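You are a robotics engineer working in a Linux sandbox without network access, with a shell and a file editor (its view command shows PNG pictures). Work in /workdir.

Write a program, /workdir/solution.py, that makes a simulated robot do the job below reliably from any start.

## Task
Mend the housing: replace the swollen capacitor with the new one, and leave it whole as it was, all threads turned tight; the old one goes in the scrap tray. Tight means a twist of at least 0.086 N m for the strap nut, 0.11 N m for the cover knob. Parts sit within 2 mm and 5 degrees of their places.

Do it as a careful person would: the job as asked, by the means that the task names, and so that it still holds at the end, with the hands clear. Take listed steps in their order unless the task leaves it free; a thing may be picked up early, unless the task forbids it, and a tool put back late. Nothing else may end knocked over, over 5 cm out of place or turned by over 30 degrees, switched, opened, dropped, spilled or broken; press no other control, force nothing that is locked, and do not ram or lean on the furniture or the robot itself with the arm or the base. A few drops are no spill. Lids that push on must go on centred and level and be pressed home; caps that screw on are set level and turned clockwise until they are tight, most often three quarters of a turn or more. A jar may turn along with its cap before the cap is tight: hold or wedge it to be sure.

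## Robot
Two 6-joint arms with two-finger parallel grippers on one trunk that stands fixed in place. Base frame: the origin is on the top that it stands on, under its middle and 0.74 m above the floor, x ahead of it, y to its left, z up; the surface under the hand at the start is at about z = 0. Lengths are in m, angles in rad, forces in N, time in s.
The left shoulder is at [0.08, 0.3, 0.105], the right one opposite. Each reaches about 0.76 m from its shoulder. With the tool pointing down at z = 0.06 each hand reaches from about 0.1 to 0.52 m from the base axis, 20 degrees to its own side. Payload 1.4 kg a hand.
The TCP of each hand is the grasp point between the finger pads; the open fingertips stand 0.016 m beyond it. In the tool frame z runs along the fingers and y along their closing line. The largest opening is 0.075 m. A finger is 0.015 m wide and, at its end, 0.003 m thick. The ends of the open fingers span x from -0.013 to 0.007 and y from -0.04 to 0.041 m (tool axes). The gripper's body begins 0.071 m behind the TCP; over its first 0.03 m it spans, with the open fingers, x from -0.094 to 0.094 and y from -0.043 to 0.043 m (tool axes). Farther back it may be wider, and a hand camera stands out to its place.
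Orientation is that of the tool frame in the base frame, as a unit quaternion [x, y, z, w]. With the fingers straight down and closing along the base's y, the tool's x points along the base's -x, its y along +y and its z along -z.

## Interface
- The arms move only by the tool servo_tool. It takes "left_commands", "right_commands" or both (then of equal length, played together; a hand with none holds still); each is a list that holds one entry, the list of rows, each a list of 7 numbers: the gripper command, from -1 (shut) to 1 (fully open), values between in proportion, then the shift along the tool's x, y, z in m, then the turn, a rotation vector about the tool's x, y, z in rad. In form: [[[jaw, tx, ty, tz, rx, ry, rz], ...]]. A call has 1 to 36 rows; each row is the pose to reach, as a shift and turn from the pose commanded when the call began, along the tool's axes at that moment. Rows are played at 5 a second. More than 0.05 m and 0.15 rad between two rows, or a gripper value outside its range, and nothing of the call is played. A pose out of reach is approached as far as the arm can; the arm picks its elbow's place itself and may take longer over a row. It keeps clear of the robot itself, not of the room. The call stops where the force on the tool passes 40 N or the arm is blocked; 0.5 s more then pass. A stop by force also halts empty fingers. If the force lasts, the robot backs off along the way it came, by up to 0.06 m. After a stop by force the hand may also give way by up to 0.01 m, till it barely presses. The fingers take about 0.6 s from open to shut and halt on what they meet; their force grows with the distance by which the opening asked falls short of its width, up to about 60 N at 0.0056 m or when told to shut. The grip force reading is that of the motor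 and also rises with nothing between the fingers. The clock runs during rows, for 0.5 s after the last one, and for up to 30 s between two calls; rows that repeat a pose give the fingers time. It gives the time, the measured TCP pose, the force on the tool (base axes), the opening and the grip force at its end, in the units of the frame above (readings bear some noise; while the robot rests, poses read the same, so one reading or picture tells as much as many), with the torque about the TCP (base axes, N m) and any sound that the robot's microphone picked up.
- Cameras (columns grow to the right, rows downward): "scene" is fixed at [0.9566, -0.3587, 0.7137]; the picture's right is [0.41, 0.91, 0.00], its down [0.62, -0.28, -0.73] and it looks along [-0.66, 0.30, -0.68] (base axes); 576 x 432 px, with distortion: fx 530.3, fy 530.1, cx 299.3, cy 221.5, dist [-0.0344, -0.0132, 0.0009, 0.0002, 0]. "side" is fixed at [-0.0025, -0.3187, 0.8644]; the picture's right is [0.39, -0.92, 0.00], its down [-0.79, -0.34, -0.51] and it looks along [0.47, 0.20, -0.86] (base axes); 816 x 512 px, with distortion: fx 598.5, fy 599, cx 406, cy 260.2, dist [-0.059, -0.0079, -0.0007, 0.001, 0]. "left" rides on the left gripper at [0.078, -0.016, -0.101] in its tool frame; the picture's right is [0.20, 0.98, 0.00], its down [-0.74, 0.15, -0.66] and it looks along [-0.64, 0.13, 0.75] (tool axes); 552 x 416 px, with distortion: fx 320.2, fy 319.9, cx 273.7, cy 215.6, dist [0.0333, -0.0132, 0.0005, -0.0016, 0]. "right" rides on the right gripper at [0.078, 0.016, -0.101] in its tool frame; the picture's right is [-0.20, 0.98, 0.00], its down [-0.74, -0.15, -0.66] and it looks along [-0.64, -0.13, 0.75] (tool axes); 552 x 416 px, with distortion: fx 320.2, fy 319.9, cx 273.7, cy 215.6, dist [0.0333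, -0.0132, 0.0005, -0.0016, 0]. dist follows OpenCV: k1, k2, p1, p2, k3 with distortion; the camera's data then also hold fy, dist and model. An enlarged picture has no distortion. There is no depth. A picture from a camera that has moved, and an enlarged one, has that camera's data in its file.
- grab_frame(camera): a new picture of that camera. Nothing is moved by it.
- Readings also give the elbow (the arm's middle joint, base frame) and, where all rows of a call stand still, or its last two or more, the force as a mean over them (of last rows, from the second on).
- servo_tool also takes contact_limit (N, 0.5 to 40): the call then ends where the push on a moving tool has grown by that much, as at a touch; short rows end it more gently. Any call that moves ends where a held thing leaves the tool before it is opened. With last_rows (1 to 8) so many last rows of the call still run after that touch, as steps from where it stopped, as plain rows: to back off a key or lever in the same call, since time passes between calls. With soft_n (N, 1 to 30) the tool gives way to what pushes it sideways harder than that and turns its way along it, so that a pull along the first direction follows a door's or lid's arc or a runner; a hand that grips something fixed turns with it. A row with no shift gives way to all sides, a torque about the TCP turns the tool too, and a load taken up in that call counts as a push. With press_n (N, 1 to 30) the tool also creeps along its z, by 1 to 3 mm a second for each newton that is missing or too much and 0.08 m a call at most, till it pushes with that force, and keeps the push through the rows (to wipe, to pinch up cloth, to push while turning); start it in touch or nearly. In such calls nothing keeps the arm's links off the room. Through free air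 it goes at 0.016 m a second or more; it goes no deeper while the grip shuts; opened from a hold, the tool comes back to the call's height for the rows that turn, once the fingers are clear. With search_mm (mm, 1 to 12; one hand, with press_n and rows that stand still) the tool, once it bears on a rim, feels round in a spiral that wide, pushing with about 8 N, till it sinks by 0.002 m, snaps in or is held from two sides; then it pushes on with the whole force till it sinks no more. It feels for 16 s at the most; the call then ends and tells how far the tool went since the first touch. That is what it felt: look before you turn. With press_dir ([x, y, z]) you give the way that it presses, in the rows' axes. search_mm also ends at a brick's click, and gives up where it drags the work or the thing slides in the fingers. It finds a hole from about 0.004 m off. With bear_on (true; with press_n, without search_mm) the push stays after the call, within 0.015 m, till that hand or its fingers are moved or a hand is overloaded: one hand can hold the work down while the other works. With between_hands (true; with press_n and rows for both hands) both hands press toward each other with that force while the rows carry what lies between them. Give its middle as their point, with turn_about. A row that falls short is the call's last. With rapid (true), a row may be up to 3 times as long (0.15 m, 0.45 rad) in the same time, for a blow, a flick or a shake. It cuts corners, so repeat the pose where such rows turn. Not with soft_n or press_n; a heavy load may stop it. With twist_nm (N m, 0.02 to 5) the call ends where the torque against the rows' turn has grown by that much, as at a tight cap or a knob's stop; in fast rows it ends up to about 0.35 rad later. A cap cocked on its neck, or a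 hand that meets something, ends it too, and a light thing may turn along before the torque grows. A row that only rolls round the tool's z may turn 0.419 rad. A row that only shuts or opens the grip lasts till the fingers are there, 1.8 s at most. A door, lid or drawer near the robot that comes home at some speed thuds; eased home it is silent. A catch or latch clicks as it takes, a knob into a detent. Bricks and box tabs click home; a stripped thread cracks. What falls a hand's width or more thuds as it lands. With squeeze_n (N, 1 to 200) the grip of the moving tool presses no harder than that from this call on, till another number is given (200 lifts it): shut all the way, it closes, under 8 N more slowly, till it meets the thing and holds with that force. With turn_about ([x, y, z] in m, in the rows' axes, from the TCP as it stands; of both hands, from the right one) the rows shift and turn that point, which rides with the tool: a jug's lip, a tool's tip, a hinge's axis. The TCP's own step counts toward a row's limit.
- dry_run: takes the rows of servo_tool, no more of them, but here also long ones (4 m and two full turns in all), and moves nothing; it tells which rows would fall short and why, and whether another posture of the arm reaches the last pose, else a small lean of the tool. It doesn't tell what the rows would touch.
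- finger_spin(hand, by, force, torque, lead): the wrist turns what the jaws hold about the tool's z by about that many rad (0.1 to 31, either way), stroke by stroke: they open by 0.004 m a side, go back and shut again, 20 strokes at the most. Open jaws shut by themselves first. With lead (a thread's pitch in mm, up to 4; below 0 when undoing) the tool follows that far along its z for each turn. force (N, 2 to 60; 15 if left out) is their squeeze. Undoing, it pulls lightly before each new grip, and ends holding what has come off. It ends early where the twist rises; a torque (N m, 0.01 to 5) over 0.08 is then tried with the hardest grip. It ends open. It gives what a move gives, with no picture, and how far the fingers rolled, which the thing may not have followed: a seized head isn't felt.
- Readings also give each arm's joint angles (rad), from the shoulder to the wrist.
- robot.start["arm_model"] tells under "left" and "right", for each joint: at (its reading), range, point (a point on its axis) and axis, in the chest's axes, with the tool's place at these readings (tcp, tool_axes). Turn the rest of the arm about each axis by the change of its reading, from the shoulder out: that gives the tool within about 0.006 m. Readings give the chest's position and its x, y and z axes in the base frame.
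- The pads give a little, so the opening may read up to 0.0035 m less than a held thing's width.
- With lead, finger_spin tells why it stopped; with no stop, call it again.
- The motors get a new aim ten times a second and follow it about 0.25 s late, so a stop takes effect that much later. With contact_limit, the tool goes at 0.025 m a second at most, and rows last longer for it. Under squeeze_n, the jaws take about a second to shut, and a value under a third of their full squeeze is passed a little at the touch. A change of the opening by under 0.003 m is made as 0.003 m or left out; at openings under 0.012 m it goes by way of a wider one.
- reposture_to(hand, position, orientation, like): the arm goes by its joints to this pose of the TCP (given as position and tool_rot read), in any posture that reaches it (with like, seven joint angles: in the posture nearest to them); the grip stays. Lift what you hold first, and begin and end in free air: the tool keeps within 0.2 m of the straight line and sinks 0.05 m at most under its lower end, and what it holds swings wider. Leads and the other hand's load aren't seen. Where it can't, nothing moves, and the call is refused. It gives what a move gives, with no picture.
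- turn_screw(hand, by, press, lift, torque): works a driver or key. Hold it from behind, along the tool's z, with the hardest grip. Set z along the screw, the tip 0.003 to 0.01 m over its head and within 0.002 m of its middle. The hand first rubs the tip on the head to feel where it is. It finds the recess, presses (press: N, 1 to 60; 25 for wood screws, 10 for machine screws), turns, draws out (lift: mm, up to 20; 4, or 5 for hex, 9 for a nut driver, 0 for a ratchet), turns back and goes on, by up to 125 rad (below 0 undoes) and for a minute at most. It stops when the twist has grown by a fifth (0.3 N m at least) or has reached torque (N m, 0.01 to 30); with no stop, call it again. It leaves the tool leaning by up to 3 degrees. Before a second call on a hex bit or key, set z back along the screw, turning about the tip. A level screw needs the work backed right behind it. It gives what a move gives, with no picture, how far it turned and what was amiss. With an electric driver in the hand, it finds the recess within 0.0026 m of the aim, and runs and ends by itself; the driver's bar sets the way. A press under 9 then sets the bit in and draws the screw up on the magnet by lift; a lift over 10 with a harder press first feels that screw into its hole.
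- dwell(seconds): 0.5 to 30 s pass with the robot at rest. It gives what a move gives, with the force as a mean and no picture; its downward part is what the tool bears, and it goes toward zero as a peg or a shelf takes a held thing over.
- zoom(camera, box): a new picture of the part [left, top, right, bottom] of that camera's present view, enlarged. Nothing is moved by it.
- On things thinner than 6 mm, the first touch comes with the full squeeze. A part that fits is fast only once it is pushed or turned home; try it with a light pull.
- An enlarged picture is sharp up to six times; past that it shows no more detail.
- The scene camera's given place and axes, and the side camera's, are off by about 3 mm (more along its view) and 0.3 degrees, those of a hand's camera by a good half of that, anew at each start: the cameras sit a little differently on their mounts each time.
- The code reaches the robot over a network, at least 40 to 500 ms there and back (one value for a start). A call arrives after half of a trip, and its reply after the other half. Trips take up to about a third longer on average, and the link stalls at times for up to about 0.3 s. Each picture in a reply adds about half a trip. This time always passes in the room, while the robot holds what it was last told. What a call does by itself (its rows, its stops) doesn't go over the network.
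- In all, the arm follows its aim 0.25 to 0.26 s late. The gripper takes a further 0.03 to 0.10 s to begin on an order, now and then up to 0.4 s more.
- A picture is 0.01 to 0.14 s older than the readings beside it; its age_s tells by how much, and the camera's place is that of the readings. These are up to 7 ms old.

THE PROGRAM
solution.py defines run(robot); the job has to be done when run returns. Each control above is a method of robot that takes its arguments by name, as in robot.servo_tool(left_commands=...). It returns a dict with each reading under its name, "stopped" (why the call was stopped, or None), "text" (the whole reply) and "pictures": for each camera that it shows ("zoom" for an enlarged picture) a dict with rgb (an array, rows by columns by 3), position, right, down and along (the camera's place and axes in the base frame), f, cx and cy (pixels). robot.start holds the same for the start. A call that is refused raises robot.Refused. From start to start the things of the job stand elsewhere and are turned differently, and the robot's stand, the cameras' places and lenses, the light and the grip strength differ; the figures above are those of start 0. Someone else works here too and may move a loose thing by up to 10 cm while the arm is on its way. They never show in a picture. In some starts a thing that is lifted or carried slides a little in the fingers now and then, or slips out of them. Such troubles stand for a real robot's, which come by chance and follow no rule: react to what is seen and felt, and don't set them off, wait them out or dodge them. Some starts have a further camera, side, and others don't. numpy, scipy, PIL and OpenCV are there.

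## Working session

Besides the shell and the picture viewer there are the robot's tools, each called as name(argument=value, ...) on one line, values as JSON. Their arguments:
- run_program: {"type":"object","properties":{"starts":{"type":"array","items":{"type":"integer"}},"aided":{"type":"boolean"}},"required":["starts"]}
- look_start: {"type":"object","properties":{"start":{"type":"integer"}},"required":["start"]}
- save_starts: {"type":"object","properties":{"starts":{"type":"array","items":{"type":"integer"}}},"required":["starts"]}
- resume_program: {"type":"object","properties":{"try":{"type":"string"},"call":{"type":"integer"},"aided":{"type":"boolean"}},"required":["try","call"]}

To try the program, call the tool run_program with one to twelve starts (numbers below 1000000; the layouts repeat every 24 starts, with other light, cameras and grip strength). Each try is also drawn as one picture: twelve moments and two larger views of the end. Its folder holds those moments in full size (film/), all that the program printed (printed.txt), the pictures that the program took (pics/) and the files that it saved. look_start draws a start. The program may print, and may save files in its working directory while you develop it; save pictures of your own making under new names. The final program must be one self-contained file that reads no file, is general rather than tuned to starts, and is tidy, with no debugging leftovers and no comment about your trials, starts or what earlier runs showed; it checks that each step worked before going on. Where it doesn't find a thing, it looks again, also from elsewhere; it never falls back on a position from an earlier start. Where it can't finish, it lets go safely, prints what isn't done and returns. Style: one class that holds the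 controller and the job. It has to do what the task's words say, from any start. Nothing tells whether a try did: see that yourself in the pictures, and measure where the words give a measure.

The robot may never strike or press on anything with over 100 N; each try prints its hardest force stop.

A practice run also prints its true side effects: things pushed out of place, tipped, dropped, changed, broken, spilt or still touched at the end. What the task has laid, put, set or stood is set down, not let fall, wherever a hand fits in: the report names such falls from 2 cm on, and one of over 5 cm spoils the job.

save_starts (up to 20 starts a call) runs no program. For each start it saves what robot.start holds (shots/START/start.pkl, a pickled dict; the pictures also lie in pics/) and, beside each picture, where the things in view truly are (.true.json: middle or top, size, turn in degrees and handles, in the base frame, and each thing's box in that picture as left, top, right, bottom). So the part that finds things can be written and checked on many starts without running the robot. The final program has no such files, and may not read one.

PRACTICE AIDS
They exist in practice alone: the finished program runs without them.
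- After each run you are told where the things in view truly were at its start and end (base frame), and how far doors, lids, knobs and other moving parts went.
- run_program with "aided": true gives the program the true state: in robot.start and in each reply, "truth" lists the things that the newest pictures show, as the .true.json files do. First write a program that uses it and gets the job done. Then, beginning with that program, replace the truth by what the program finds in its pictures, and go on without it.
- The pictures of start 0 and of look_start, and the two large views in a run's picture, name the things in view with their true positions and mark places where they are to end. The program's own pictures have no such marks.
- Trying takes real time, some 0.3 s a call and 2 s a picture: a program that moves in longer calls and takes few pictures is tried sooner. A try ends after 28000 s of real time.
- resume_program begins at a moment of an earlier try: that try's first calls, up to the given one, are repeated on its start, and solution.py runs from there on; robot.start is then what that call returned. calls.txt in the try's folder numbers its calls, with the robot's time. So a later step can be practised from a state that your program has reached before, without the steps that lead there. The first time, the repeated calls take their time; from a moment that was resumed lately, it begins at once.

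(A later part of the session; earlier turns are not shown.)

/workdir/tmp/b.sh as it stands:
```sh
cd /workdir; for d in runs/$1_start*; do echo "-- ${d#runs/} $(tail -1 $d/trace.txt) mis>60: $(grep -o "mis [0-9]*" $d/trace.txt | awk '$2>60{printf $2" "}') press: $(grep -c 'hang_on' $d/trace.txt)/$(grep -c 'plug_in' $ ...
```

run_program(starts=[171,140,172,173,174,175,176,177,178,181,182,183], aided=true)

```text
start 171: the program ran to its end; ended at 1368 s after 703 calls; force stops 0; side effects: none; picture: runs/064_start171/film.png
truly, at the start (base frame, m): brown switch housing middle [0.427, 0.221, 0.049], turned -173.0 degrees; housing cover middle [0.427, 0.221, 0.052], turned -173.0 degrees; new capacitor middle [0.121, 0.164, 0.016], turned -79.0 degrees; cover knob middle [0.427, 0.221, 0.097], turned -173.0 degrees; scrap top [0.644, 0.054, 0.004], turned 174.0 degrees; switch housing leaflet middle [0.412, -0.138, 0.133], turned 177.0 degrees; spares board middle [0.156, 0.074, 0.01], turned 170.0 degrees; scrap tray middle [0.644, 0.054, 0.015], turned 174.0 degrees; upper motor cover middle [0.625, -0.07, -0.181], turned 180.0 degrees
truly, at the end (base frame, m): brown switch housing middle [0.426, 0.221, 0.049], turned -173.0 degrees; capacitor strap middle [0.422, 0.252, 0.062], turned -174.0 degrees; housing cover middle [0.427, 0.221, 0.052], turned -171.0 degrees; new capacitor middle [0.423, 0.252, 0.037], turned -172.0 degrees; strap nut middle [0.453, 0.256, 0.064], turned -22.0 degrees; strap nut middle [0.392, 0.248, 0.064], turned -34.0 degrees; cover knob middle [0.426, 0.221, 0.097], turned -143.0 degrees; swollen capacitor middle [0.653, 0.05, 0.014], turned -112.0 degrees; scrap top [0.644, 0.054, 0.004],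 turned 174.0 degrees; switch housing leaflet middle [0.412, -0.138, 0.133], turned 177.0 degrees; spares board middle [0.156, 0.074, 0.01], turned 170.0 degrees; scrap tray middle [0.644, 0.054, 0.015], turned 174.0 degrees; upper motor cover middle [0.625, -0.07, -0.181], turned 180.0 degrees
Trying again: the new capacitor lies otherwise than it seemed.
Trying again: the new capacitor slipped out of the fingers.
Trying again: the new capacitor slipped out of the fingers.
Trying again: the nut 1 slipped out of the fingers.
The capacitor is replaced and the housing is closed and tight.

start 140: the program ran to its end; ended at 1141 s after 617 calls; force stops 0; side effects: none; picture: runs/064_start140/film.png
truly, at the start (base frame, m): brown switch housing middle [0.217, 0.06, 0.049], turned 150.0 degrees; housing cover middle [0.217, 0.06, 0.052], turned 150.0 degrees; new capacitor middle [-0.133, 0.098, 0.021], turned -120.0 degrees; cover knob middle [0.217, 0.06, 0.097], turned 150.0 degrees; scrap top [0.237, -0.227, 0.004], turned 152.0 degrees; scrap tray middle [0.237, -0.227, 0.015], turned 152.0 degrees
truly, at the end (base frame, m): brown switch housing middle [0.217, 0.061, 0.049], turned 150.0 degrees; capacitor strap middle [0.232, 0.087, 0.062], turned 150.0 degrees; housing cover middle [0.217, 0.062, 0.052], turned 147.0 degrees; new capacitor middle [0.232, 0.088, 0.037], turned -30.0 degrees; strap nut middle [0.259, 0.072, 0.064], turned -109.0 degrees; cover knob middle [0.217, 0.061, 0.097], turned -105.0 degrees; swollen capacitor middle [0.214, -0.207, 0.014], turned -162.0 degrees; scrap top [0.237, -0.227, 0.004], turned 152.0 degrees; spares board middle [-0.106, 0.134, 0.01], turned 120.0 degrees; scrap tray middle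 [0.237, -0.227, 0.015], turned 152.0 degrees; switch housing leaflet middle [-0.179, -0.063, 0.133], turned 135.0 degrees
The capacitor is replaced and the housing is closed and tight.

start 172: the program ran to its end; ended at 1136 s after 614 calls; force stops 0; side effects: none; picture: runs/064_start172/film.png
truly, at the start (base frame, m): brown switch housing middle [0.337, 0.157, 0.049], turned -173.0 degrees; housing cover middle [0.337, 0.157, 0.052], turned -173.0 degrees; new capacitor middle [0.192, 0.096, 0.021], turned -38.0 degrees; cover knob middle [0.337, 0.157, 0.097], turned -173.0 degrees; scrap top [0.648, 0.101, 0.004], turned -180.0 degrees; switch housing leaflet middle [0.464, -0.147, 0.133], turned 168.0 degrees; spares board middle [0.147, 0.115, 0.01], turned -168.0 degrees; scrap tray middle [0.648, 0.101, 0.015], turned -180.0 degrees
truly, at the end (base frame, m): brown switch housing middle [0.337, 0.157, 0.049], turned -172.0 degrees; housing cover middle [0.337, 0.157, 0.052], turned -173.0 degrees; new capacitor middle [0.333, 0.188, 0.037], turned -172.0 degrees; cover knob middle [0.337, 0.157, 0.097], turned -46.0 degrees; swollen capacitor middle [0.616, 0.106, 0.014], turned -93.0 degrees; scrap top [0.648, 0.101, 0.004], turned -180.0 degrees; switch housing leaflet middle [0.464, -0.147, 0.133], turned 168.0 degrees; spares board middle [0.147, 0.115, 0.01], turned -168.0 degrees; scrap tray middle [0.648, 0.101, 0.015], turned -180.0 degrees
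The capacitor is replaced and the housing is closed and tight.

start 173: the program ran to its end; ended at 1250 s after 635 calls; force stops 0; side effects: none; picture: runs/064_start173/film.png
truly, at the start (base frame, m): brown switch housing middle [0.4, 0.244, 0.049], turned -154.0 degrees; housing cover middle [0.4, 0.244, 0.052], turned -154.0 degrees; new capacitor middle [0.129, 0.097, 0.021], turned -90.0 degrees; cover knob middle [0.4, 0.244, 0.097], turned -154.0 degrees; scrap top [0.69, 0.108, 0.004], turned 164.0 degrees; switch housing leaflet middle [0.509, -0.142, 0.133], turned -174.0 degrees; spares board middle [0.145, 0.061, 0.01], turned -164.0 degrees; scrap tray middle [0.69, 0.108, 0.015], turned 164.0 degrees
truly, at the end (base frame, m): brown switch housing middle [0.4, 0.245, 0.049], turned -154.0 degrees; housing cover middle [0.399, 0.245, 0.052], turned -155.0 degrees; new capacitor middle [0.386, 0.273, 0.037], turned 26.0 degrees; strap nut middle [0.414, 0.286, 0.064], turned -158.0 degrees; cover knob middle [0.4, 0.245, 0.097], turned -41.0 degrees; swollen capacitor middle [0.673, 0.116, 0.014], turned -106.0 degrees; scrap top [0.69, 0.108, 0.004], turned 164.0 degrees; switch housing leaflet middle [0.509, -0.142, 0.133], turned -174.0 degrees; spares board middle [0.145, 0.061, 0.01], turned -164.0 degrees
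The capacitor is replaced and the housing is closed and tight.

start 174: the program ran to its end; ended at 1470 s after 858 calls; force stops 1, the hardest at 40 N; side effects: none; picture: runs/064_start174/film.png
truly, at the start (base frame, m): brown switch housing middle [0.379, -0.174, 0.049], turned 37.0 degrees; housing cover middle [0.379, -0.174, 0.052], turned 37.0 degrees; new capacitor middle [0.732, -0.055, 0.023], turned 148.0 degrees; cover knob middle [0.379, -0.174, 0.097], turned 37.0 degrees; scrap top [0.143, -0.122, 0.004], turned -20.0 degrees; switch housing leaflet middle [0.373, 0.124, 0.133], turned 9.0 degrees; scrap tray middle [0.143, -0.122, 0.015], turned -20.0 degrees; spares board middle [0.706, -0.083, 0.01], turned 22.0 degrees
truly, at the end (base frame, m): brown switch housing middle [0.378, -0.175, 0.049], turned 36.0 degrees; housing cover middle [0.379, -0.174, 0.052], turned 38.0 degrees; new capacitor middle [0.397, -0.2, 0.037], turned -143.0 degrees; cover knob middle [0.378, -0.175, 0.097], turned -171.0 degrees; swollen capacitor middle [0.14, -0.127, 0.023], turned -23.0 degrees; scrap top [0.143, -0.122, 0.004], turned -20.0 degrees; switch housing leaflet middle [0.373, 0.124, 0.133], turned 9.0 degrees; scrap tray middle [0.143, -0.122, 0.015], turned -20.0 degrees; spares board middle [0.675, -0.093, 0.01], turned 23.0 degrees
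Trying again: the nut 1 slipped out of the fingers.
Trying again: a move was cut short: stopped in row 2 (right hand): the force on the tool passed its limit at 40 N (the readings are from after the stop); the commanded pose is now the measured one.
Trying again: the nut 1 lies otherwise than it seemed.
The capacitor is replaced and the housing is closed and tight.

start 175: the program ran to its end; ended at 485 s after 259 calls; force stops 0; side effects: sw nut0 on the floor; picture: runs/064_start175/film.png
truly, at the start (base frame, m): brown switch housing middle [0.4, -0.245, 0.049], turned 16.0 degrees; housing cover middle [0.4, -0.245, 0.052], turned 16.0 degrees; new capacitor middle [0.653, 0.001, 0.015], turned 68.0 degrees; cover knob middle [0.4, -0.245, 0.097], turned 16.0 degrees; scrap top [0.19, -0.117, 0.004], turned -13.0 degrees; switch housing leaflet middle [0.341, 0.111, 0.133], turned 4.0 degrees; scrap tray middle [0.19, -0.117, 0.015], turned -13.0 degrees; spares board middle [0.67, -0.089, 0.01], turned -16.0 degrees
truly, at the end (base frame, m): brown switch housing middle [0.4, -0.246, 0.049], turned 16.0 degrees; capacitor strap middle [0.409, -0.275, 0.062], turned 16.0 degrees; housing cover middle [0.358, -0.098, 0.036], turned 47.0 degrees; new capacitor middle [0.298, -0.304, 0.019], turned -167.0 degrees; strap nut middle [0.439, -0.267, 0.064], turned 16.0 degrees; cover knob middle [0.287, -0.208, 0.009], turned 97.0 degrees; swollen capacitor middle [0.409, -0.275, 0.037], turned 16.0 degrees; scrap top [0.19, -0.117, 0.004], turned -13.0 degrees; switch housing leaflet middle [0.341, 0.111, 0.133], turned 4.0 degrees; scrap tray middle [0.19, -0.117, 0.015], turned -13.0 degrees
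Trying again: the nut 1 slipped out of the fingers.
Stopped: the nut 1 cannot be found. Not done: take the nut 1 off; take the nut 2 off; take the strap off; put the old capacitor in the tray; fit the new capacitor; fit the strap; fit the nut 2; fit the nut 1; fit the cover; fit the knob; clear the hands.

start 176: the program ran to its end; ended at 1117 s after 588 calls; force stops 0; side effects: none; picture: runs/064_start176/film.png
truly, at the start (base frame, m): brown switch housing middle [0.205, 0.049, 0.049], turned 166.0 degrees; housing cover middle [0.205, 0.049, 0.052], turned 166.0 degrees; new capacitor middle [-0.107, 0.168, 0.023], turned 86.0 degrees; cover knob middle [0.205, 0.049, 0.097], turned 166.0 degrees; scrap top [0.261, -0.209, 0.004], turned 122.0 degrees; scrap tray middle [0.261, -0.209, 0.015], turned 122.0 degrees; rotor ring middle [0.216, -0.386, -0.19], turned 135.0 degrees; motor cover board middle [0.134, -0.304, -0.198], turned 135.0 degrees
truly, at the end (base frame, m): brown switch housing middle [0.205, 0.05, 0.049], turned 167.0 degrees; capacitor strap middle [0.212, 0.08, 0.062], turned 167.0 degrees; housing cover middle [0.205, 0.05, 0.052], turned 167.0 degrees; new capacitor middle [0.212, 0.08, 0.037], turned 167.0 degrees; strap nut middle [0.242, 0.073, 0.064], turned -114.0 degrees; strap nut middle [0.182, 0.087, 0.064], turned -77.0 degrees; cover knob middle [0.205, 0.05, 0.097], turned -97.0 degrees; swollen capacitor middle [0.254, -0.196, 0.014], turned -159.0 degrees; scrap top [0.261, -0.209, 0.004], turned 122.0 degrees; scrap tray middle [0.261, -0.209, 0.015], turned 122.0 degrees; spares board middle [-0.139, 0.166, 0.01], turned 110.0 degrees; switch housing leaflet middle [-0.185, -0.096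, 0.133], turned 140.0 degrees
The capacitor is replaced and the housing is closed and tight.

start 177: the program ran to its end; ended at 1440 s after 672 calls; force stops 0; side effects: none; picture: runs/064_start177/film.png
truly, at the start (base frame, m): brown switch housing middle [0.336, 0.225, 0.049], turned 160.0 degrees; housing cover middle [0.336, 0.225, 0.052], turned 160.0 degrees; new capacitor middle [0.139, 0.101, 0.021], turned 104.0 degrees; cover knob middle [0.336, 0.225, 0.097], turned 160.0 degrees; scrap top [0.649, 0.079, 0.004], turned 167.0 degrees; switch housing leaflet middle [0.488, -0.138, 0.133], turned 174.0 degrees; scrap tray middle [0.649, 0.079, 0.015], turned 167.0 degrees; spares board middle [0.143, 0.064, 0.01], turned -165.0 degrees
truly, at the end (base frame, m): brown switch housing middle [0.335, 0.225, 0.049], turned 161.0 degrees; capacitor strap middle [0.347, 0.255, 0.062], turned 160.0 degrees; housing cover middle [0.336, 0.225, 0.052], turned 157.0 degrees; new capacitor middle [0.346, 0.254, 0.037], turned -19.0 degrees; cover knob middle [0.335, 0.225, 0.097], turned -90.0 degrees; swollen capacitor middle [0.656, 0.077, 0.014], turned -113.0 degrees; scrap top [0.649, 0.079, 0.004], turned 167.0 degrees; switch housing leaflet middle [0.488, -0.138, 0.133], turned 174.0 degrees; spares board middle [0.143, 0.064, 0.01], turned -165.0 degrees; scrap tray middle [0.649, 0.079, 0.015], turned 167.0 degrees
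The capacitor is replaced and the housing is closed and tight.

start 178: the program ran to its end; ended at 1385 s after 755 calls; force stops 0; side effects: none; picture: runs/064_start178/film.png
truly, at the start (base frame, m): brown switch housing middle [0.39, 0.241, 0.049], turned 148.0 degrees; housing cover middle [0.39, 0.241, 0.052], turned 148.0 degrees; new capacitor middle [0.058, 0.106, 0.016], turned 142.0 degrees; cover knob middle [0.39, 0.241, 0.097], turned 148.0 degrees; scrap top [0.637, 0.119, 0.004], turned 158.0 degrees; switch housing leaflet middle [0.465, -0.137, 0.133], turned -173.0 degrees; scrap tray middle [0.637, 0.119, 0.015], turned 158.0 degrees; spares board middle [0.136, 0.074, 0.01], turned -176.0 degrees
truly, at the end (base frame, m): brown switch housing middle [0.388, 0.241, 0.049], turned 149.0 degrees; housing cover middle [0.388, 0.242, 0.052], turned 151.0 degrees; new capacitor middle [0.404, 0.268, 0.037], turned -31.0 degrees; strap nut middle [0.43, 0.252, 0.064], turned -165.0 degrees; strap nut middle [0.377, 0.284, 0.064], turned -150.0 degrees; cover knob middle [0.388, 0.241, 0.097], turned -60.0 degrees; swollen capacitor middle [0.621, 0.127, 0.014], turned -108.0 degrees; scrap top [0.637, 0.119, 0.004], turned 158.0 degrees; switch housing leaflet middle [0.465, -0.137, 0.133], turned -173.0 degrees; spares board middle [0.136, 0.074, 0.01], turned -176.0 degrees; scrap tray middle [0.637, 0.119, 0.015], turned 158.0 degrees
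The capacitor is replaced and the housing is closed and tight.

start 181: the program ran to its end; ended at 1195 s after 629 calls; force stops 0; side effects: none; picture: runs/064_start181/film.png
truly, at the start (base frame, m): brown switch housing middle [0.308, 0.154, 0.049], turned -159.0 degrees; housing cover middle [0.308, 0.154, 0.052], turned -159.0 degrees; new capacitor middle [0.195, 0.159, 0.016], turned -117.0 degrees; cover knob middle [0.308, 0.154, 0.097], turned -159.0 degrees; scrap top [0.693, 0.075, 0.004], turned 180.0 degrees; switch housing leaflet middle [0.392, -0.115, 0.133], turned 174.0 degrees; spares board middle [0.121, 0.087, 0.01], turned 178.0 degrees; scrap tray middle [0.693, 0.075, 0.015], turned 180.0 degrees
truly, at the end (base frame, m): brown switch housing middle [0.308, 0.154, 0.049], turned -159.0 degrees; housing cover middle [0.308, 0.153, 0.052], turned -159.0 degrees; cover knob middle [0.308, 0.154, 0.097], turned -31.0 degrees; swollen capacitor middle [0.701, 0.074, 0.014], turned -108.0 degrees; scrap top [0.693, 0.075, 0.004], turned 180.0 degrees; switch housing leaflet middle [0.392, -0.115, 0.133], turned 174.0 degrees; spares board middle [0.121, 0.087, 0.01], turned 178.0 degrees
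The capacitor is replaced and the housing is closed and tight.

start 182: the program ran to its end; ended at 1238 s after 580 calls; force stops 0; side effects: none; picture: runs/064_start182/film.png
truly, at the start (base frame, m): brown switch housing middle [0.375, 0.12, 0.049], turned -108.0 degrees; housing cover middle [0.375, 0.12, 0.052], turned -108.0 degrees; new capacitor middle [0.113, -0.002, 0.014], turned -173.0 degrees; cover knob middle [0.375, 0.12, 0.097], turned -108.0 degrees; scrap top [0.663, 0.097, 0.004], turned -159.0 degrees; switch housing leaflet middle [0.508, -0.113, 0.133], turned 178.0 degrees; scrap tray middle [0.663, 0.097, 0.015], turned -159.0 degrees; spares board middle [0.131, 0.077, 0.01], turned -175.0 degrees
truly, at the end (base frame, m): brown switch housing middle [0.374, 0.12, 0.049], turned -109.0 degrees; housing cover middle [0.374, 0.12, 0.052], turned -107.0 degrees; new capacitor middle [0.345, 0.13, 0.037], turned 71.0 degrees; strap nut middle [0.355, 0.16, 0.064], turned 27.0 degrees; cover knob middle [0.374, 0.12, 0.097], turned -173.0 degrees; swollen capacitor middle [0.672, 0.089, 0.014], turned -110.0 degrees; scrap top [0.663, 0.097, 0.004], turned -159.0 degrees; switch housing leaflet middle [0.508, -0.113, 0.133], turned 178.0 degrees; spares board middle [0.131, 0.077, 0.01], turned -175.0 degrees; scrap tray middle [0.663, 0.097, 0.015], turned -159.0 degrees
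The capacitor is replaced and the housing is closed and tight.

start 183: the program ran to its end; ended at 1178 s after 637 calls; force stops 0; side effects: none; picture: runs/064_start183/film.png
truly, at the start (base frame, m): brown switch housing middle [0.354, 0.233, 0.049], turned 163.0 degrees; housing cover middle [0.354, 0.233, 0.052], turned 163.0 degrees; new capacitor middle [0.186, 0.133, 0.021], turned -84.0 degrees; cover knob middle [0.354, 0.233, 0.097], turned 163.0 degrees; scrap top [0.648, 0.092, 0.004], turned 169.0 degrees; switch housing leaflet middle [0.386, -0.114, 0.133], turned -179.0 degrees; scrap tray middle [0.648, 0.092, 0.015], turned 169.0 degrees; spares board middle [0.14, 0.086, 0.01], turned -180.0 degrees
truly, at the end (base frame, m): brown switch housing middle [0.353, 0.234, 0.049], turned 164.0 degrees; housing cover middle [0.352, 0.234, 0.052], turned 164.0 degrees; new capacitor middle [0.362, 0.263, 0.037], turned 163.0 degrees; strap nut middle [0.391, 0.255, 0.064], turned 162.0 degrees; cover knob middle [0.353, 0.234, 0.097], turned -85.0 degrees; swollen capacitor middle [0.658, 0.089, 0.014], turned -108.0 degrees; scrap top [0.648, 0.092, 0.004], turned 169.0 degrees; switch housing leaflet middle [0.386, -0.114, 0.133], turned -179.0 degrees; spares board middle [0.14, 0.086, 0.01], turned -180.0 degrees; scrap tray middle [0.648, 0.092, 0.015], turned 169.0 degrees
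The capacitor is replaced and the housing is closed and tight.
```

```bash
cd /workdir; bash tmp/b.sh 064 | cut -c1-170; grep -n "STEP 7" -A60 runs/064_start175/trace.txt | cut -c1-170 | tail -45
```

```text
-- 064_start140 617 1141 == END mis>60:  press: 4/2/3/4 grasps 11
-- 064_start171 703 1368 == END mis>60:  press: 2/5/3/4 grasps 14
42 72 !! Mishap the new capacitor lies otherwise than it seemed @ prepare>stand_up>pick
56 94 !! Mishap the new capacitor slipped out of the fingers @ prepare>stand_up>pick>draw_back>play>play>command>command
77 128 !! Mishap the new capacitor slipped out of the fingers @ prepare>stand_up>set_down>approach>play>play>command>command
503 981 !! Mishap the nut 1 slipped out of the fingers @ put_on>fetch>pick>draw_back>play>play>command>command
-- 064_start172 614 1136 == END mis>60:  press: 2/2/3/4 grasps 11
-- 064_start173 635 1250 == END mis>60:  press: 2/2/3/4 grasps 11
-- 064_start174 858 1470 == END mis>60:  press: 5/3/4/4 grasps 17
216 425 !! Mishap the nut 1 slipped out of the fingers @ take_off>park>set_down>approach>play>play>command>command
268 492 !! Mishap a move was cut short: stopped in row 2 (right hand): the force on the tool passed its limi @ take_off>stand_up>pick>settle>slide>pla
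275 498 !! Mishap the nut 1 lies otherwise than it seemed @ take_off>stand_up>pick
-- 064_start175 259 485 == END mis>60:  press: 0/0/0/0 grasps 3
207 405 !! Mishap the nut 1 slipped out of the fingers @ take_off>park>set_down>approach>play>play>command>command
257 482 !! Unfinished the nut 1 cannot be found @ take_off>stand_up>locate
-- 064_start176 588 1117 == END mis>60:  press: 2/3/3/4 grasps 10
-- 064_start177 672 1440 == END mis>60:  press: 2/3/3/4 grasps 11
-- 064_start178 755 1384 == END mis>60: 74 65  press: 2/5/3/4 grasps 10
-- 064_start181 629 1195 == END mis>60:  press: 3/3/6/4 grasps 11
-- 064_start182 580 1237 == END mis>60:  press: 2/2/3/4 grasps 11
-- 064_start183 637 1178 == END mis>60:  press: 2/2/3/4 grasps 10
79-155 276   reach_into
80-158 283   sight_housing  housing d[-0.3 -0.1  0. ] r[ 0.   0.  -0.3] sup 0.93 n235 v29 err[ 1. -4. -1.] mis 4
81-162 288   press 0 -> -1.7 off [-1.4 -0.2] F [3.3 0.9 2. ] reach_into
82-165 293   stroke 3.14 pull 0 raised 0.0 d[-1.4 -1.1 -0.1] gap 16.0 Tz -0.05 
83-166 297   back -3.13 pull 0 raised 0.4 d[-0.6  0.2 -1.1] gap 24.0 Tz 0.03 
84-167 297   sight_housing  housing d[0.  0.1 0. ] r[ 0.   0.  -0.1] sup 0.92 n264 v30 err[ 1. -4. -1.] mis 3
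85-169 302   stroke 3.13 pull 0 raised 0.4 d[-1.1 -1.6 -0.4] gap 16.0 Tz -0.02 
86-170 306   back -3.13 pull 0 raised 0.8 d[ 0.6  1.2 -1. ] gap 24.0 Tz 0.04 
87-172 311   stroke 3.13 pull 0 raised 0.8 d[-1.  -3.   0.1] gap 16.0 Tz -0.06 
88-173 314   back -3.14 pull 0 raised 1.2 d[-0.4 -0.4 -0.8] gap 24.0 Tz 0.06 
89-175 319   stroke 3.13 pull 0 raised 1.2 d[-1.1 -2.7  0. ] gap 16.0 Tz -0.03 
90-176 322   back -3.13 pull 0 raised 1.6 d[ 0.3 -1.1  0.1] gap 24.0 Tz 0.04 
91-178 327   stroke 3.13 pull 0 raised 1.6 d[-1.6 -2.   0.5] gap 16.0 Tz -0.06 
92-179 330   back -3.14 pull 0 raised 2.0 d[ 0.9 -0.8 -0.2] gap 24.0 Tz 0.03 
93-180 330   sight_housing  housing d[-0.3 -0.1  0. ] r[ 0.  0. -0.] sup 0.93 n256 v31 err[ 1. -4. -1.] mis 7
94-182 336   stroke 3.13 pull 0 raised 2.0 d[-1.4 -1.7  0.4] gap 16.0 Tz -0.06 
95-183 340   back -3.13 pull 0 raised 2.4 d[-0.9  1.  -0.7] gap 24.0 Tz 0.03 
96-185 344   stroke 3.13 pull 0 raised 2.4 d[-1.3 -2.4  0.7] gap 16.0 Tz -0.04 
97-186 348   back -3.13 pull 0 raised 2.8 d[-0.2  0.5  0.1] gap 24.0 Tz 0.03 
98-187 353   stroke 3.14 pull 6 raised 2.8 d[-1.8 -2.3  1.2] gap 16.0 Tz -0.06 
99-188 356   back -3.14 pull 0 raised 3.2 d[0.9 0.1 0.2] gap 24.0 Tz 0.04 
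100-190 362   stroke 3.14 pull 6 raised 3.2 d[-2.6 -1.7 -0.3] gap 16.0 Tz 0.03 
101-191 365   back -3.13 pull 0 raised 3.6 d[ 1.5 -0.2  1.2] gap 24.0 Tz 0.01 
102-192 365   sight_housing  housing d[-0.1 -0.   0. ] r[0. 0. 0.] sup 0.93 n253 v32 err[ 1. -3. -1.] mis 3
103-194 371   stroke 3.13 pull 6 raised 3.6 d[-2.2 -1.5 -0.3] gap 16.0 Tz -0.03 
104-195 375   back -3.14 pull 0 raised 4.0 d[-0.1  0.4  1.1] gap 24.0 Tz 0.06 
105-197 380   stroke 3.14 pull 6 raised 4.0 d[-2.9 -1.1  1. ] gap 16.0 Tz -0.05 
106-198 384   back -3.14 pull 0 raised 4.4 d[ 1.8 -1.2  1. ] gap 24.0 Tz 0.07 
107-200 389   stroke 3.14 pull 6 raised 4.4 d[-2.9 -1.6 -0.1] gap 16.0 Tz -0.02 
108-201 393   back -3.14 pull 0 raised 4.8 d[-1.3  1.1  1.1] gap 24.0 Tz 0.07 
109-203 398   stroke 3.14 pull 6 raised 4.8 d[ 0.5 -0.8  8. ] gap 16.0 Tz -0.03 
110-207 405    call None heard: thud F [-0.9 -0.5  0. ]
111-207 405 !! Mishap the nut 1 slipped out of the fingers @ take_off>park>set_down>approach>play>play>command>command
112-209 408   check_seat  nut 1 d[0. 0. 0.] r[0. 0. 0.] err[-86. -60. -58.]
113-218 415   make_out None nut 1 d[0. 0. 0.] r[0. 0. 0.] sup 0.53 n97 v36 err[-86. -60. -58.]
114-228 441   make_out None nut 1 d[0. 0. 0.] r[0. 0. 0.] sup 0.16 n98 v40 err[-86. -60. -58.]
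115-229 441   make_out None nut 1 d[0. 0. 0.] r[0. 0. 0.] sup 0.15 n97 v41 err[-86. -60. -58.]
116-230 441   make_out None nut 1 d[0. 0. 0.] r[0. 0. 0.] sup 0.18 n97 v42 err[-86. -60. -58.]
117-236 452   make_out None nut 1 d[0. 0. 0.] r[0. 0. 0.] sup 0.59 n98 v45 err[-86. -60. -58.]
118-237 452   make_out None nut 1 d[0. 0. 0.] r[0. 0. 0.] sup 0.63 n98 v46 err[-86. -60. -58.]
119-240 456   make_out None nut 1 d[0. 0. 0.] r[0. 0. 0.] sup 0.14 n78 v48 err[-86. -60. -58.]
120-250 473   make_out None nut 1 d[0. 0. 0.] r[0. 0. 0.] sup 0.61 n97 v53 err[-86. -60. -58.]
121-257 482   locate raised nut 1 d[0. 0. 0.] r[0. 0. 0.] err[-86. -60. -58.]
122-257 482 !! Unfinished the nut 1 cannot be found @ take_off>stand_up>locate
123-259 485 == END
```

```bash
cd /workdir && python3 tmp/c.py 064_start175 200 210 2>&1 | cut -c1-220; cat tmp/c.py | head -20; grep -n "STEP 7" -A200 runs/064_start174/trace.txt | grep -A32 "slipped" | cut -c1-170 | head -50
```

```text
200 t389.0 n15 j-1.00 [-4.5  6.  -8.8] tip [-34.5 -32.   71.3] F [-2.8 -0.2 -7.2] Tz -0.02 g16.0 L [  5.9   0.4 -32.2  21.    2.6  -7.8] rs
201 t392.9 n13 j-0.36 [1.1 3.8 6.7] tip [-32.2 -29.8  72.9] F [-3.4 -0.2 -1.7] Tz 0.07 g24.0 L [-3.2  6.5 -7.  -2.4  2.   1.7] r
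202 t393.8 n1 j-0.36 [-1.1  0.6  2.1] tip [-32.1 -31.1  71.5] F [-0.6  0.2 -0.1] Tz -0.02 g24.0 L [-1.8  4.8 -3.3 -5.5  2.  -3.7] 
203 t398.1 n15 j-1.00 [-1.8  3.9 -8.2] tip [-31.  -32.2  79.8] F [-1.4 -1.   0.2] Tz -0.03 g16.0 L [ 1.  -0.9  1.3 -2.7 -1.3 -9.6] rs
204 t399.6 n4 j-1.00 [ -3.3  -0.7 -15.4] tip [-30.4 -32.5  92.7] F [ 3.  -0.1  0.1] Tz 0.00 g16.0 L [ 1.  -6.4 -4.1  3.2 -2.4 -5.1] 
205 t400.4 n1 j-1.00 [-0.7 -0.7 -4.2] tip [-30.3 -32.7  97.6] F [-1.6 -0.5 -1.6] Tz -0.04 g16.0 L [ 2.1 -5.1 -3.5 -0.  -2.  -2.5] 
207 t405.1 n10 j-1.00 [47.2 57.5 40.3] tip [-66.9 -62.4  84.5] F [-0.9 -0.5  0. ] Tz -0.03 g0.0 L [0. 0. 0. 0. 0. 0.] 
208 t406.4 n3 j-1.00 [ -6.2  -1.2 -26.6] tip [-67.2 -62.8 110.1] F [-0.3 -0.1 -1.5] Tz 0.01 g0.0 L [ 0.9 -2.2 -5.7  1.3 -1.7  3.3] 
209 t407.6 n1 j1.00 [0. 0. 0.] tip [-67.1 -62.7 111.8] F [-1.2  0.1  0. ] Tz 0.00 g74.5 L [ 0.4  2.4 -3.6 -0.1 -1.4  3.4] 
210 t410.5 n10 j1.00 [ 3.9 -4.1 14.6] tip [-62.4 -63.7  97.8] F [-0.9 -0.1 -1.5] Tz 0.04 g74.5 L [-3.5  5.4 -8.9  4.2  0.9  2.4] 
exec(open('/workdir/dev/off.py').read()); np.set_printoptions(precision=1)
d=load(sys.argv[1],False)
for c in d.calls:
    if int(sys.argv[2])<=c['n']<=int(sys.argv[3]):
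        r=c["rd"]; h=c["side"]; T=inverse(c['housing'])@c['tool'] if len(sys.argv)<5 else c['tool']
        print(c['n'],'t%.1f'%r['t'],'n%d'%len(c['rows']),'j%.2f'%c['rows'][-1][0],np.array(c['rows'][-1][1:4])*1e3,'tip',carry(T,[0,0,.012])*1e3,'F',np.array(r[h+'_wrist_force']),'Tz %.2f'%r[h+'_wrist_torque'][2],'g%.1f'%(r[h+'_finger_gap']*1e3),'L',c['lead']*1e3,''.join(k[0] for k in c['o']))
117-216 425 !! Mishap the nut 1 slipped out of the fingers @ take_off>park>set_down>approach>play>play>command>command
118-218 427   check_seat  nut 1 d[0. 0. 0.] r[0. 0. 0.] err[-41.   3. -16.]
119-224 432   make_out -> 0.82 nut 1 d[35.3 -4.5 14.5] r[  3.3   4.4 -90.7] sup 0.76 n96 v38 err[-6. -2. -2.]
120-224 432   locate  nut 1 d[35.3 -4.5 14.5] r[ 0.   0.  -0.1] err[-6. -2. -2.]
121-226 434   sight  nut 1 d[-0.5 -0.6  0.6] r[0. 0. 0.] sup 0.90 n97 v39 err[-6. -2. -1.]
122-227 434   check_face  nut 1 d[-0.5 -0.6 12.6] r[ -2.2 180.    0. ] err[-6. -2. -1.] tilt 180/0
123-230 442   sight  nut 1 d[-1.2  0.9 -0.9] r[-0.9 -1.1 -0. ] sup 0.93 n97 v41 err[-8. -1. -2.] tilt 179/0
124-232 444   sight  nut 1 d[-1.4  0.1  0.8] r[1.4 0.8 0. ] sup 0.87 n98 v42 err[-9. -1. -1.] tilt 179/0
125-239 451  grasp nut 1 lean 45 r 297 elbow 2.40 tip [ 2.1 -4.4  0.7] [87.6 48.2  1.5]
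126-240 453    gap 15.8/17.0
127-242 455   sight_held  nut 1 d[ 0.4 -0.2 -0.7] r[ 0.   0.4 -0.1] sup 0.89 n55 v43
128-244 465   sight_held  nut 1 d[ 0.2  0.2 -0.3] r[ 0.   0.  -0.1] sup 0.95 n55 v44
129-246 468   press 4 -> 1.3 off [-2.8 -0.6] F [1.9 1.1 4.2] <genexpr>
130-246 468  release nut 1 table [277.5 -46.2  14.1] tilt 114
131-250 471   sight  nut 1 d[  2.2   1.9 -30.8] r[16.  50.  89.8] sup 0.89 n78 v45 err[ -3.  -3. -24.] tilt 86/90
132-253 475   sight  nut 1 d[13.4 -4.9 -1. ] r[-1.3  0.1 -0.5] sup 0.72 n76 v46 err[ 10.  -8. -25.] tilt 84/90
133-255 477   sight  nut 1 d[-0.7 -0.3  3. ] r[ 0.2 -0.  -0. ] sup 0.79 n98 v47 err[  9.  -7. -22.] tilt 85/90
134-268 492    call stopped in row 2 (right hand): the force on the tool passed its limit  F [-0.5  0.   2.3]
135-268 492 !! Mishap a move was cut short: stopped in row 2 (right hand): the force on the tool passed its limi @ take_off>stand_up>pick>settle>slide>play>play>command>c
136-273 496   sight  nut 1 d[-11.1  -1.2   3.4] r[-5.9  1.7 10.4] sup 0.76 n76 v48 err[  2.  -8. -18.] tilt 79/90
137-275 498   sight  nut 1 d[-18.2  -1.1  18.2] r[-21.   35.9  89.5] sup 0.92 n86 v49 err[-6.  0. -1.] tilt 92/90
138-275 498 !! Mishap the nut 1 lies otherwise than it seemed @ take_off>stand_up>pick
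139-279 505   sight  nut 1 d[-1.   0.4 -0.5] r[ 0.5 -4.  -0.5] sup 0.86 n97 v50 err[-6.  0. -1.] tilt 88/90
140-281 506   sight  nut 1 d[-0.  -0.6  0.9] r[ 0.2 -1.  -1. ] sup 0.91 n78 v51 err[-6. -0. -0.] tilt 87/90
141-287 512  grasp nut 1 lean 10 r 323 elbow 1.92 tip [ 0.6 -0.1  5.7] [  7.    1.5 -99.7]
142-288 514    gap 11.8/12.0
143-290 516   sight_held  nut 1 d[-1.4  0.  -0.8] r[ 0. -0.  0.] sup 0.80 n15 v52
144-292 533   sight_held False nut 1 d[0. 0. 0.] r[0. 0. 0.] sup 1.00 n14 v53
145-294 536   press 4 -> -0.3 off [-1.8 -1.8] F [1.8 0.  6.5] <genexpr>
146-294 536  release nut 1 table [336.1 -31.7   8.3] tilt 89
147-298 541   check_seat  nut 1 d[0. 0. 0.] r[0. 0. 0.] err[-4.  0.  0.] tilt 89/90
148-302 544   make_out -> 0.90 nut 1 d[ -7.8 -11.1  -0.9] r[-81.6  49.4 151.5] sup 0.84 n98 v56 err[-6. -1. -1.] tilt 90/90
149-302 544   locate  nut 1 d[ -7.8 -11.1  -0.9] r[ 66.7 -39.7 162.3] err[-6. -1. -1.] tilt 90/90
```

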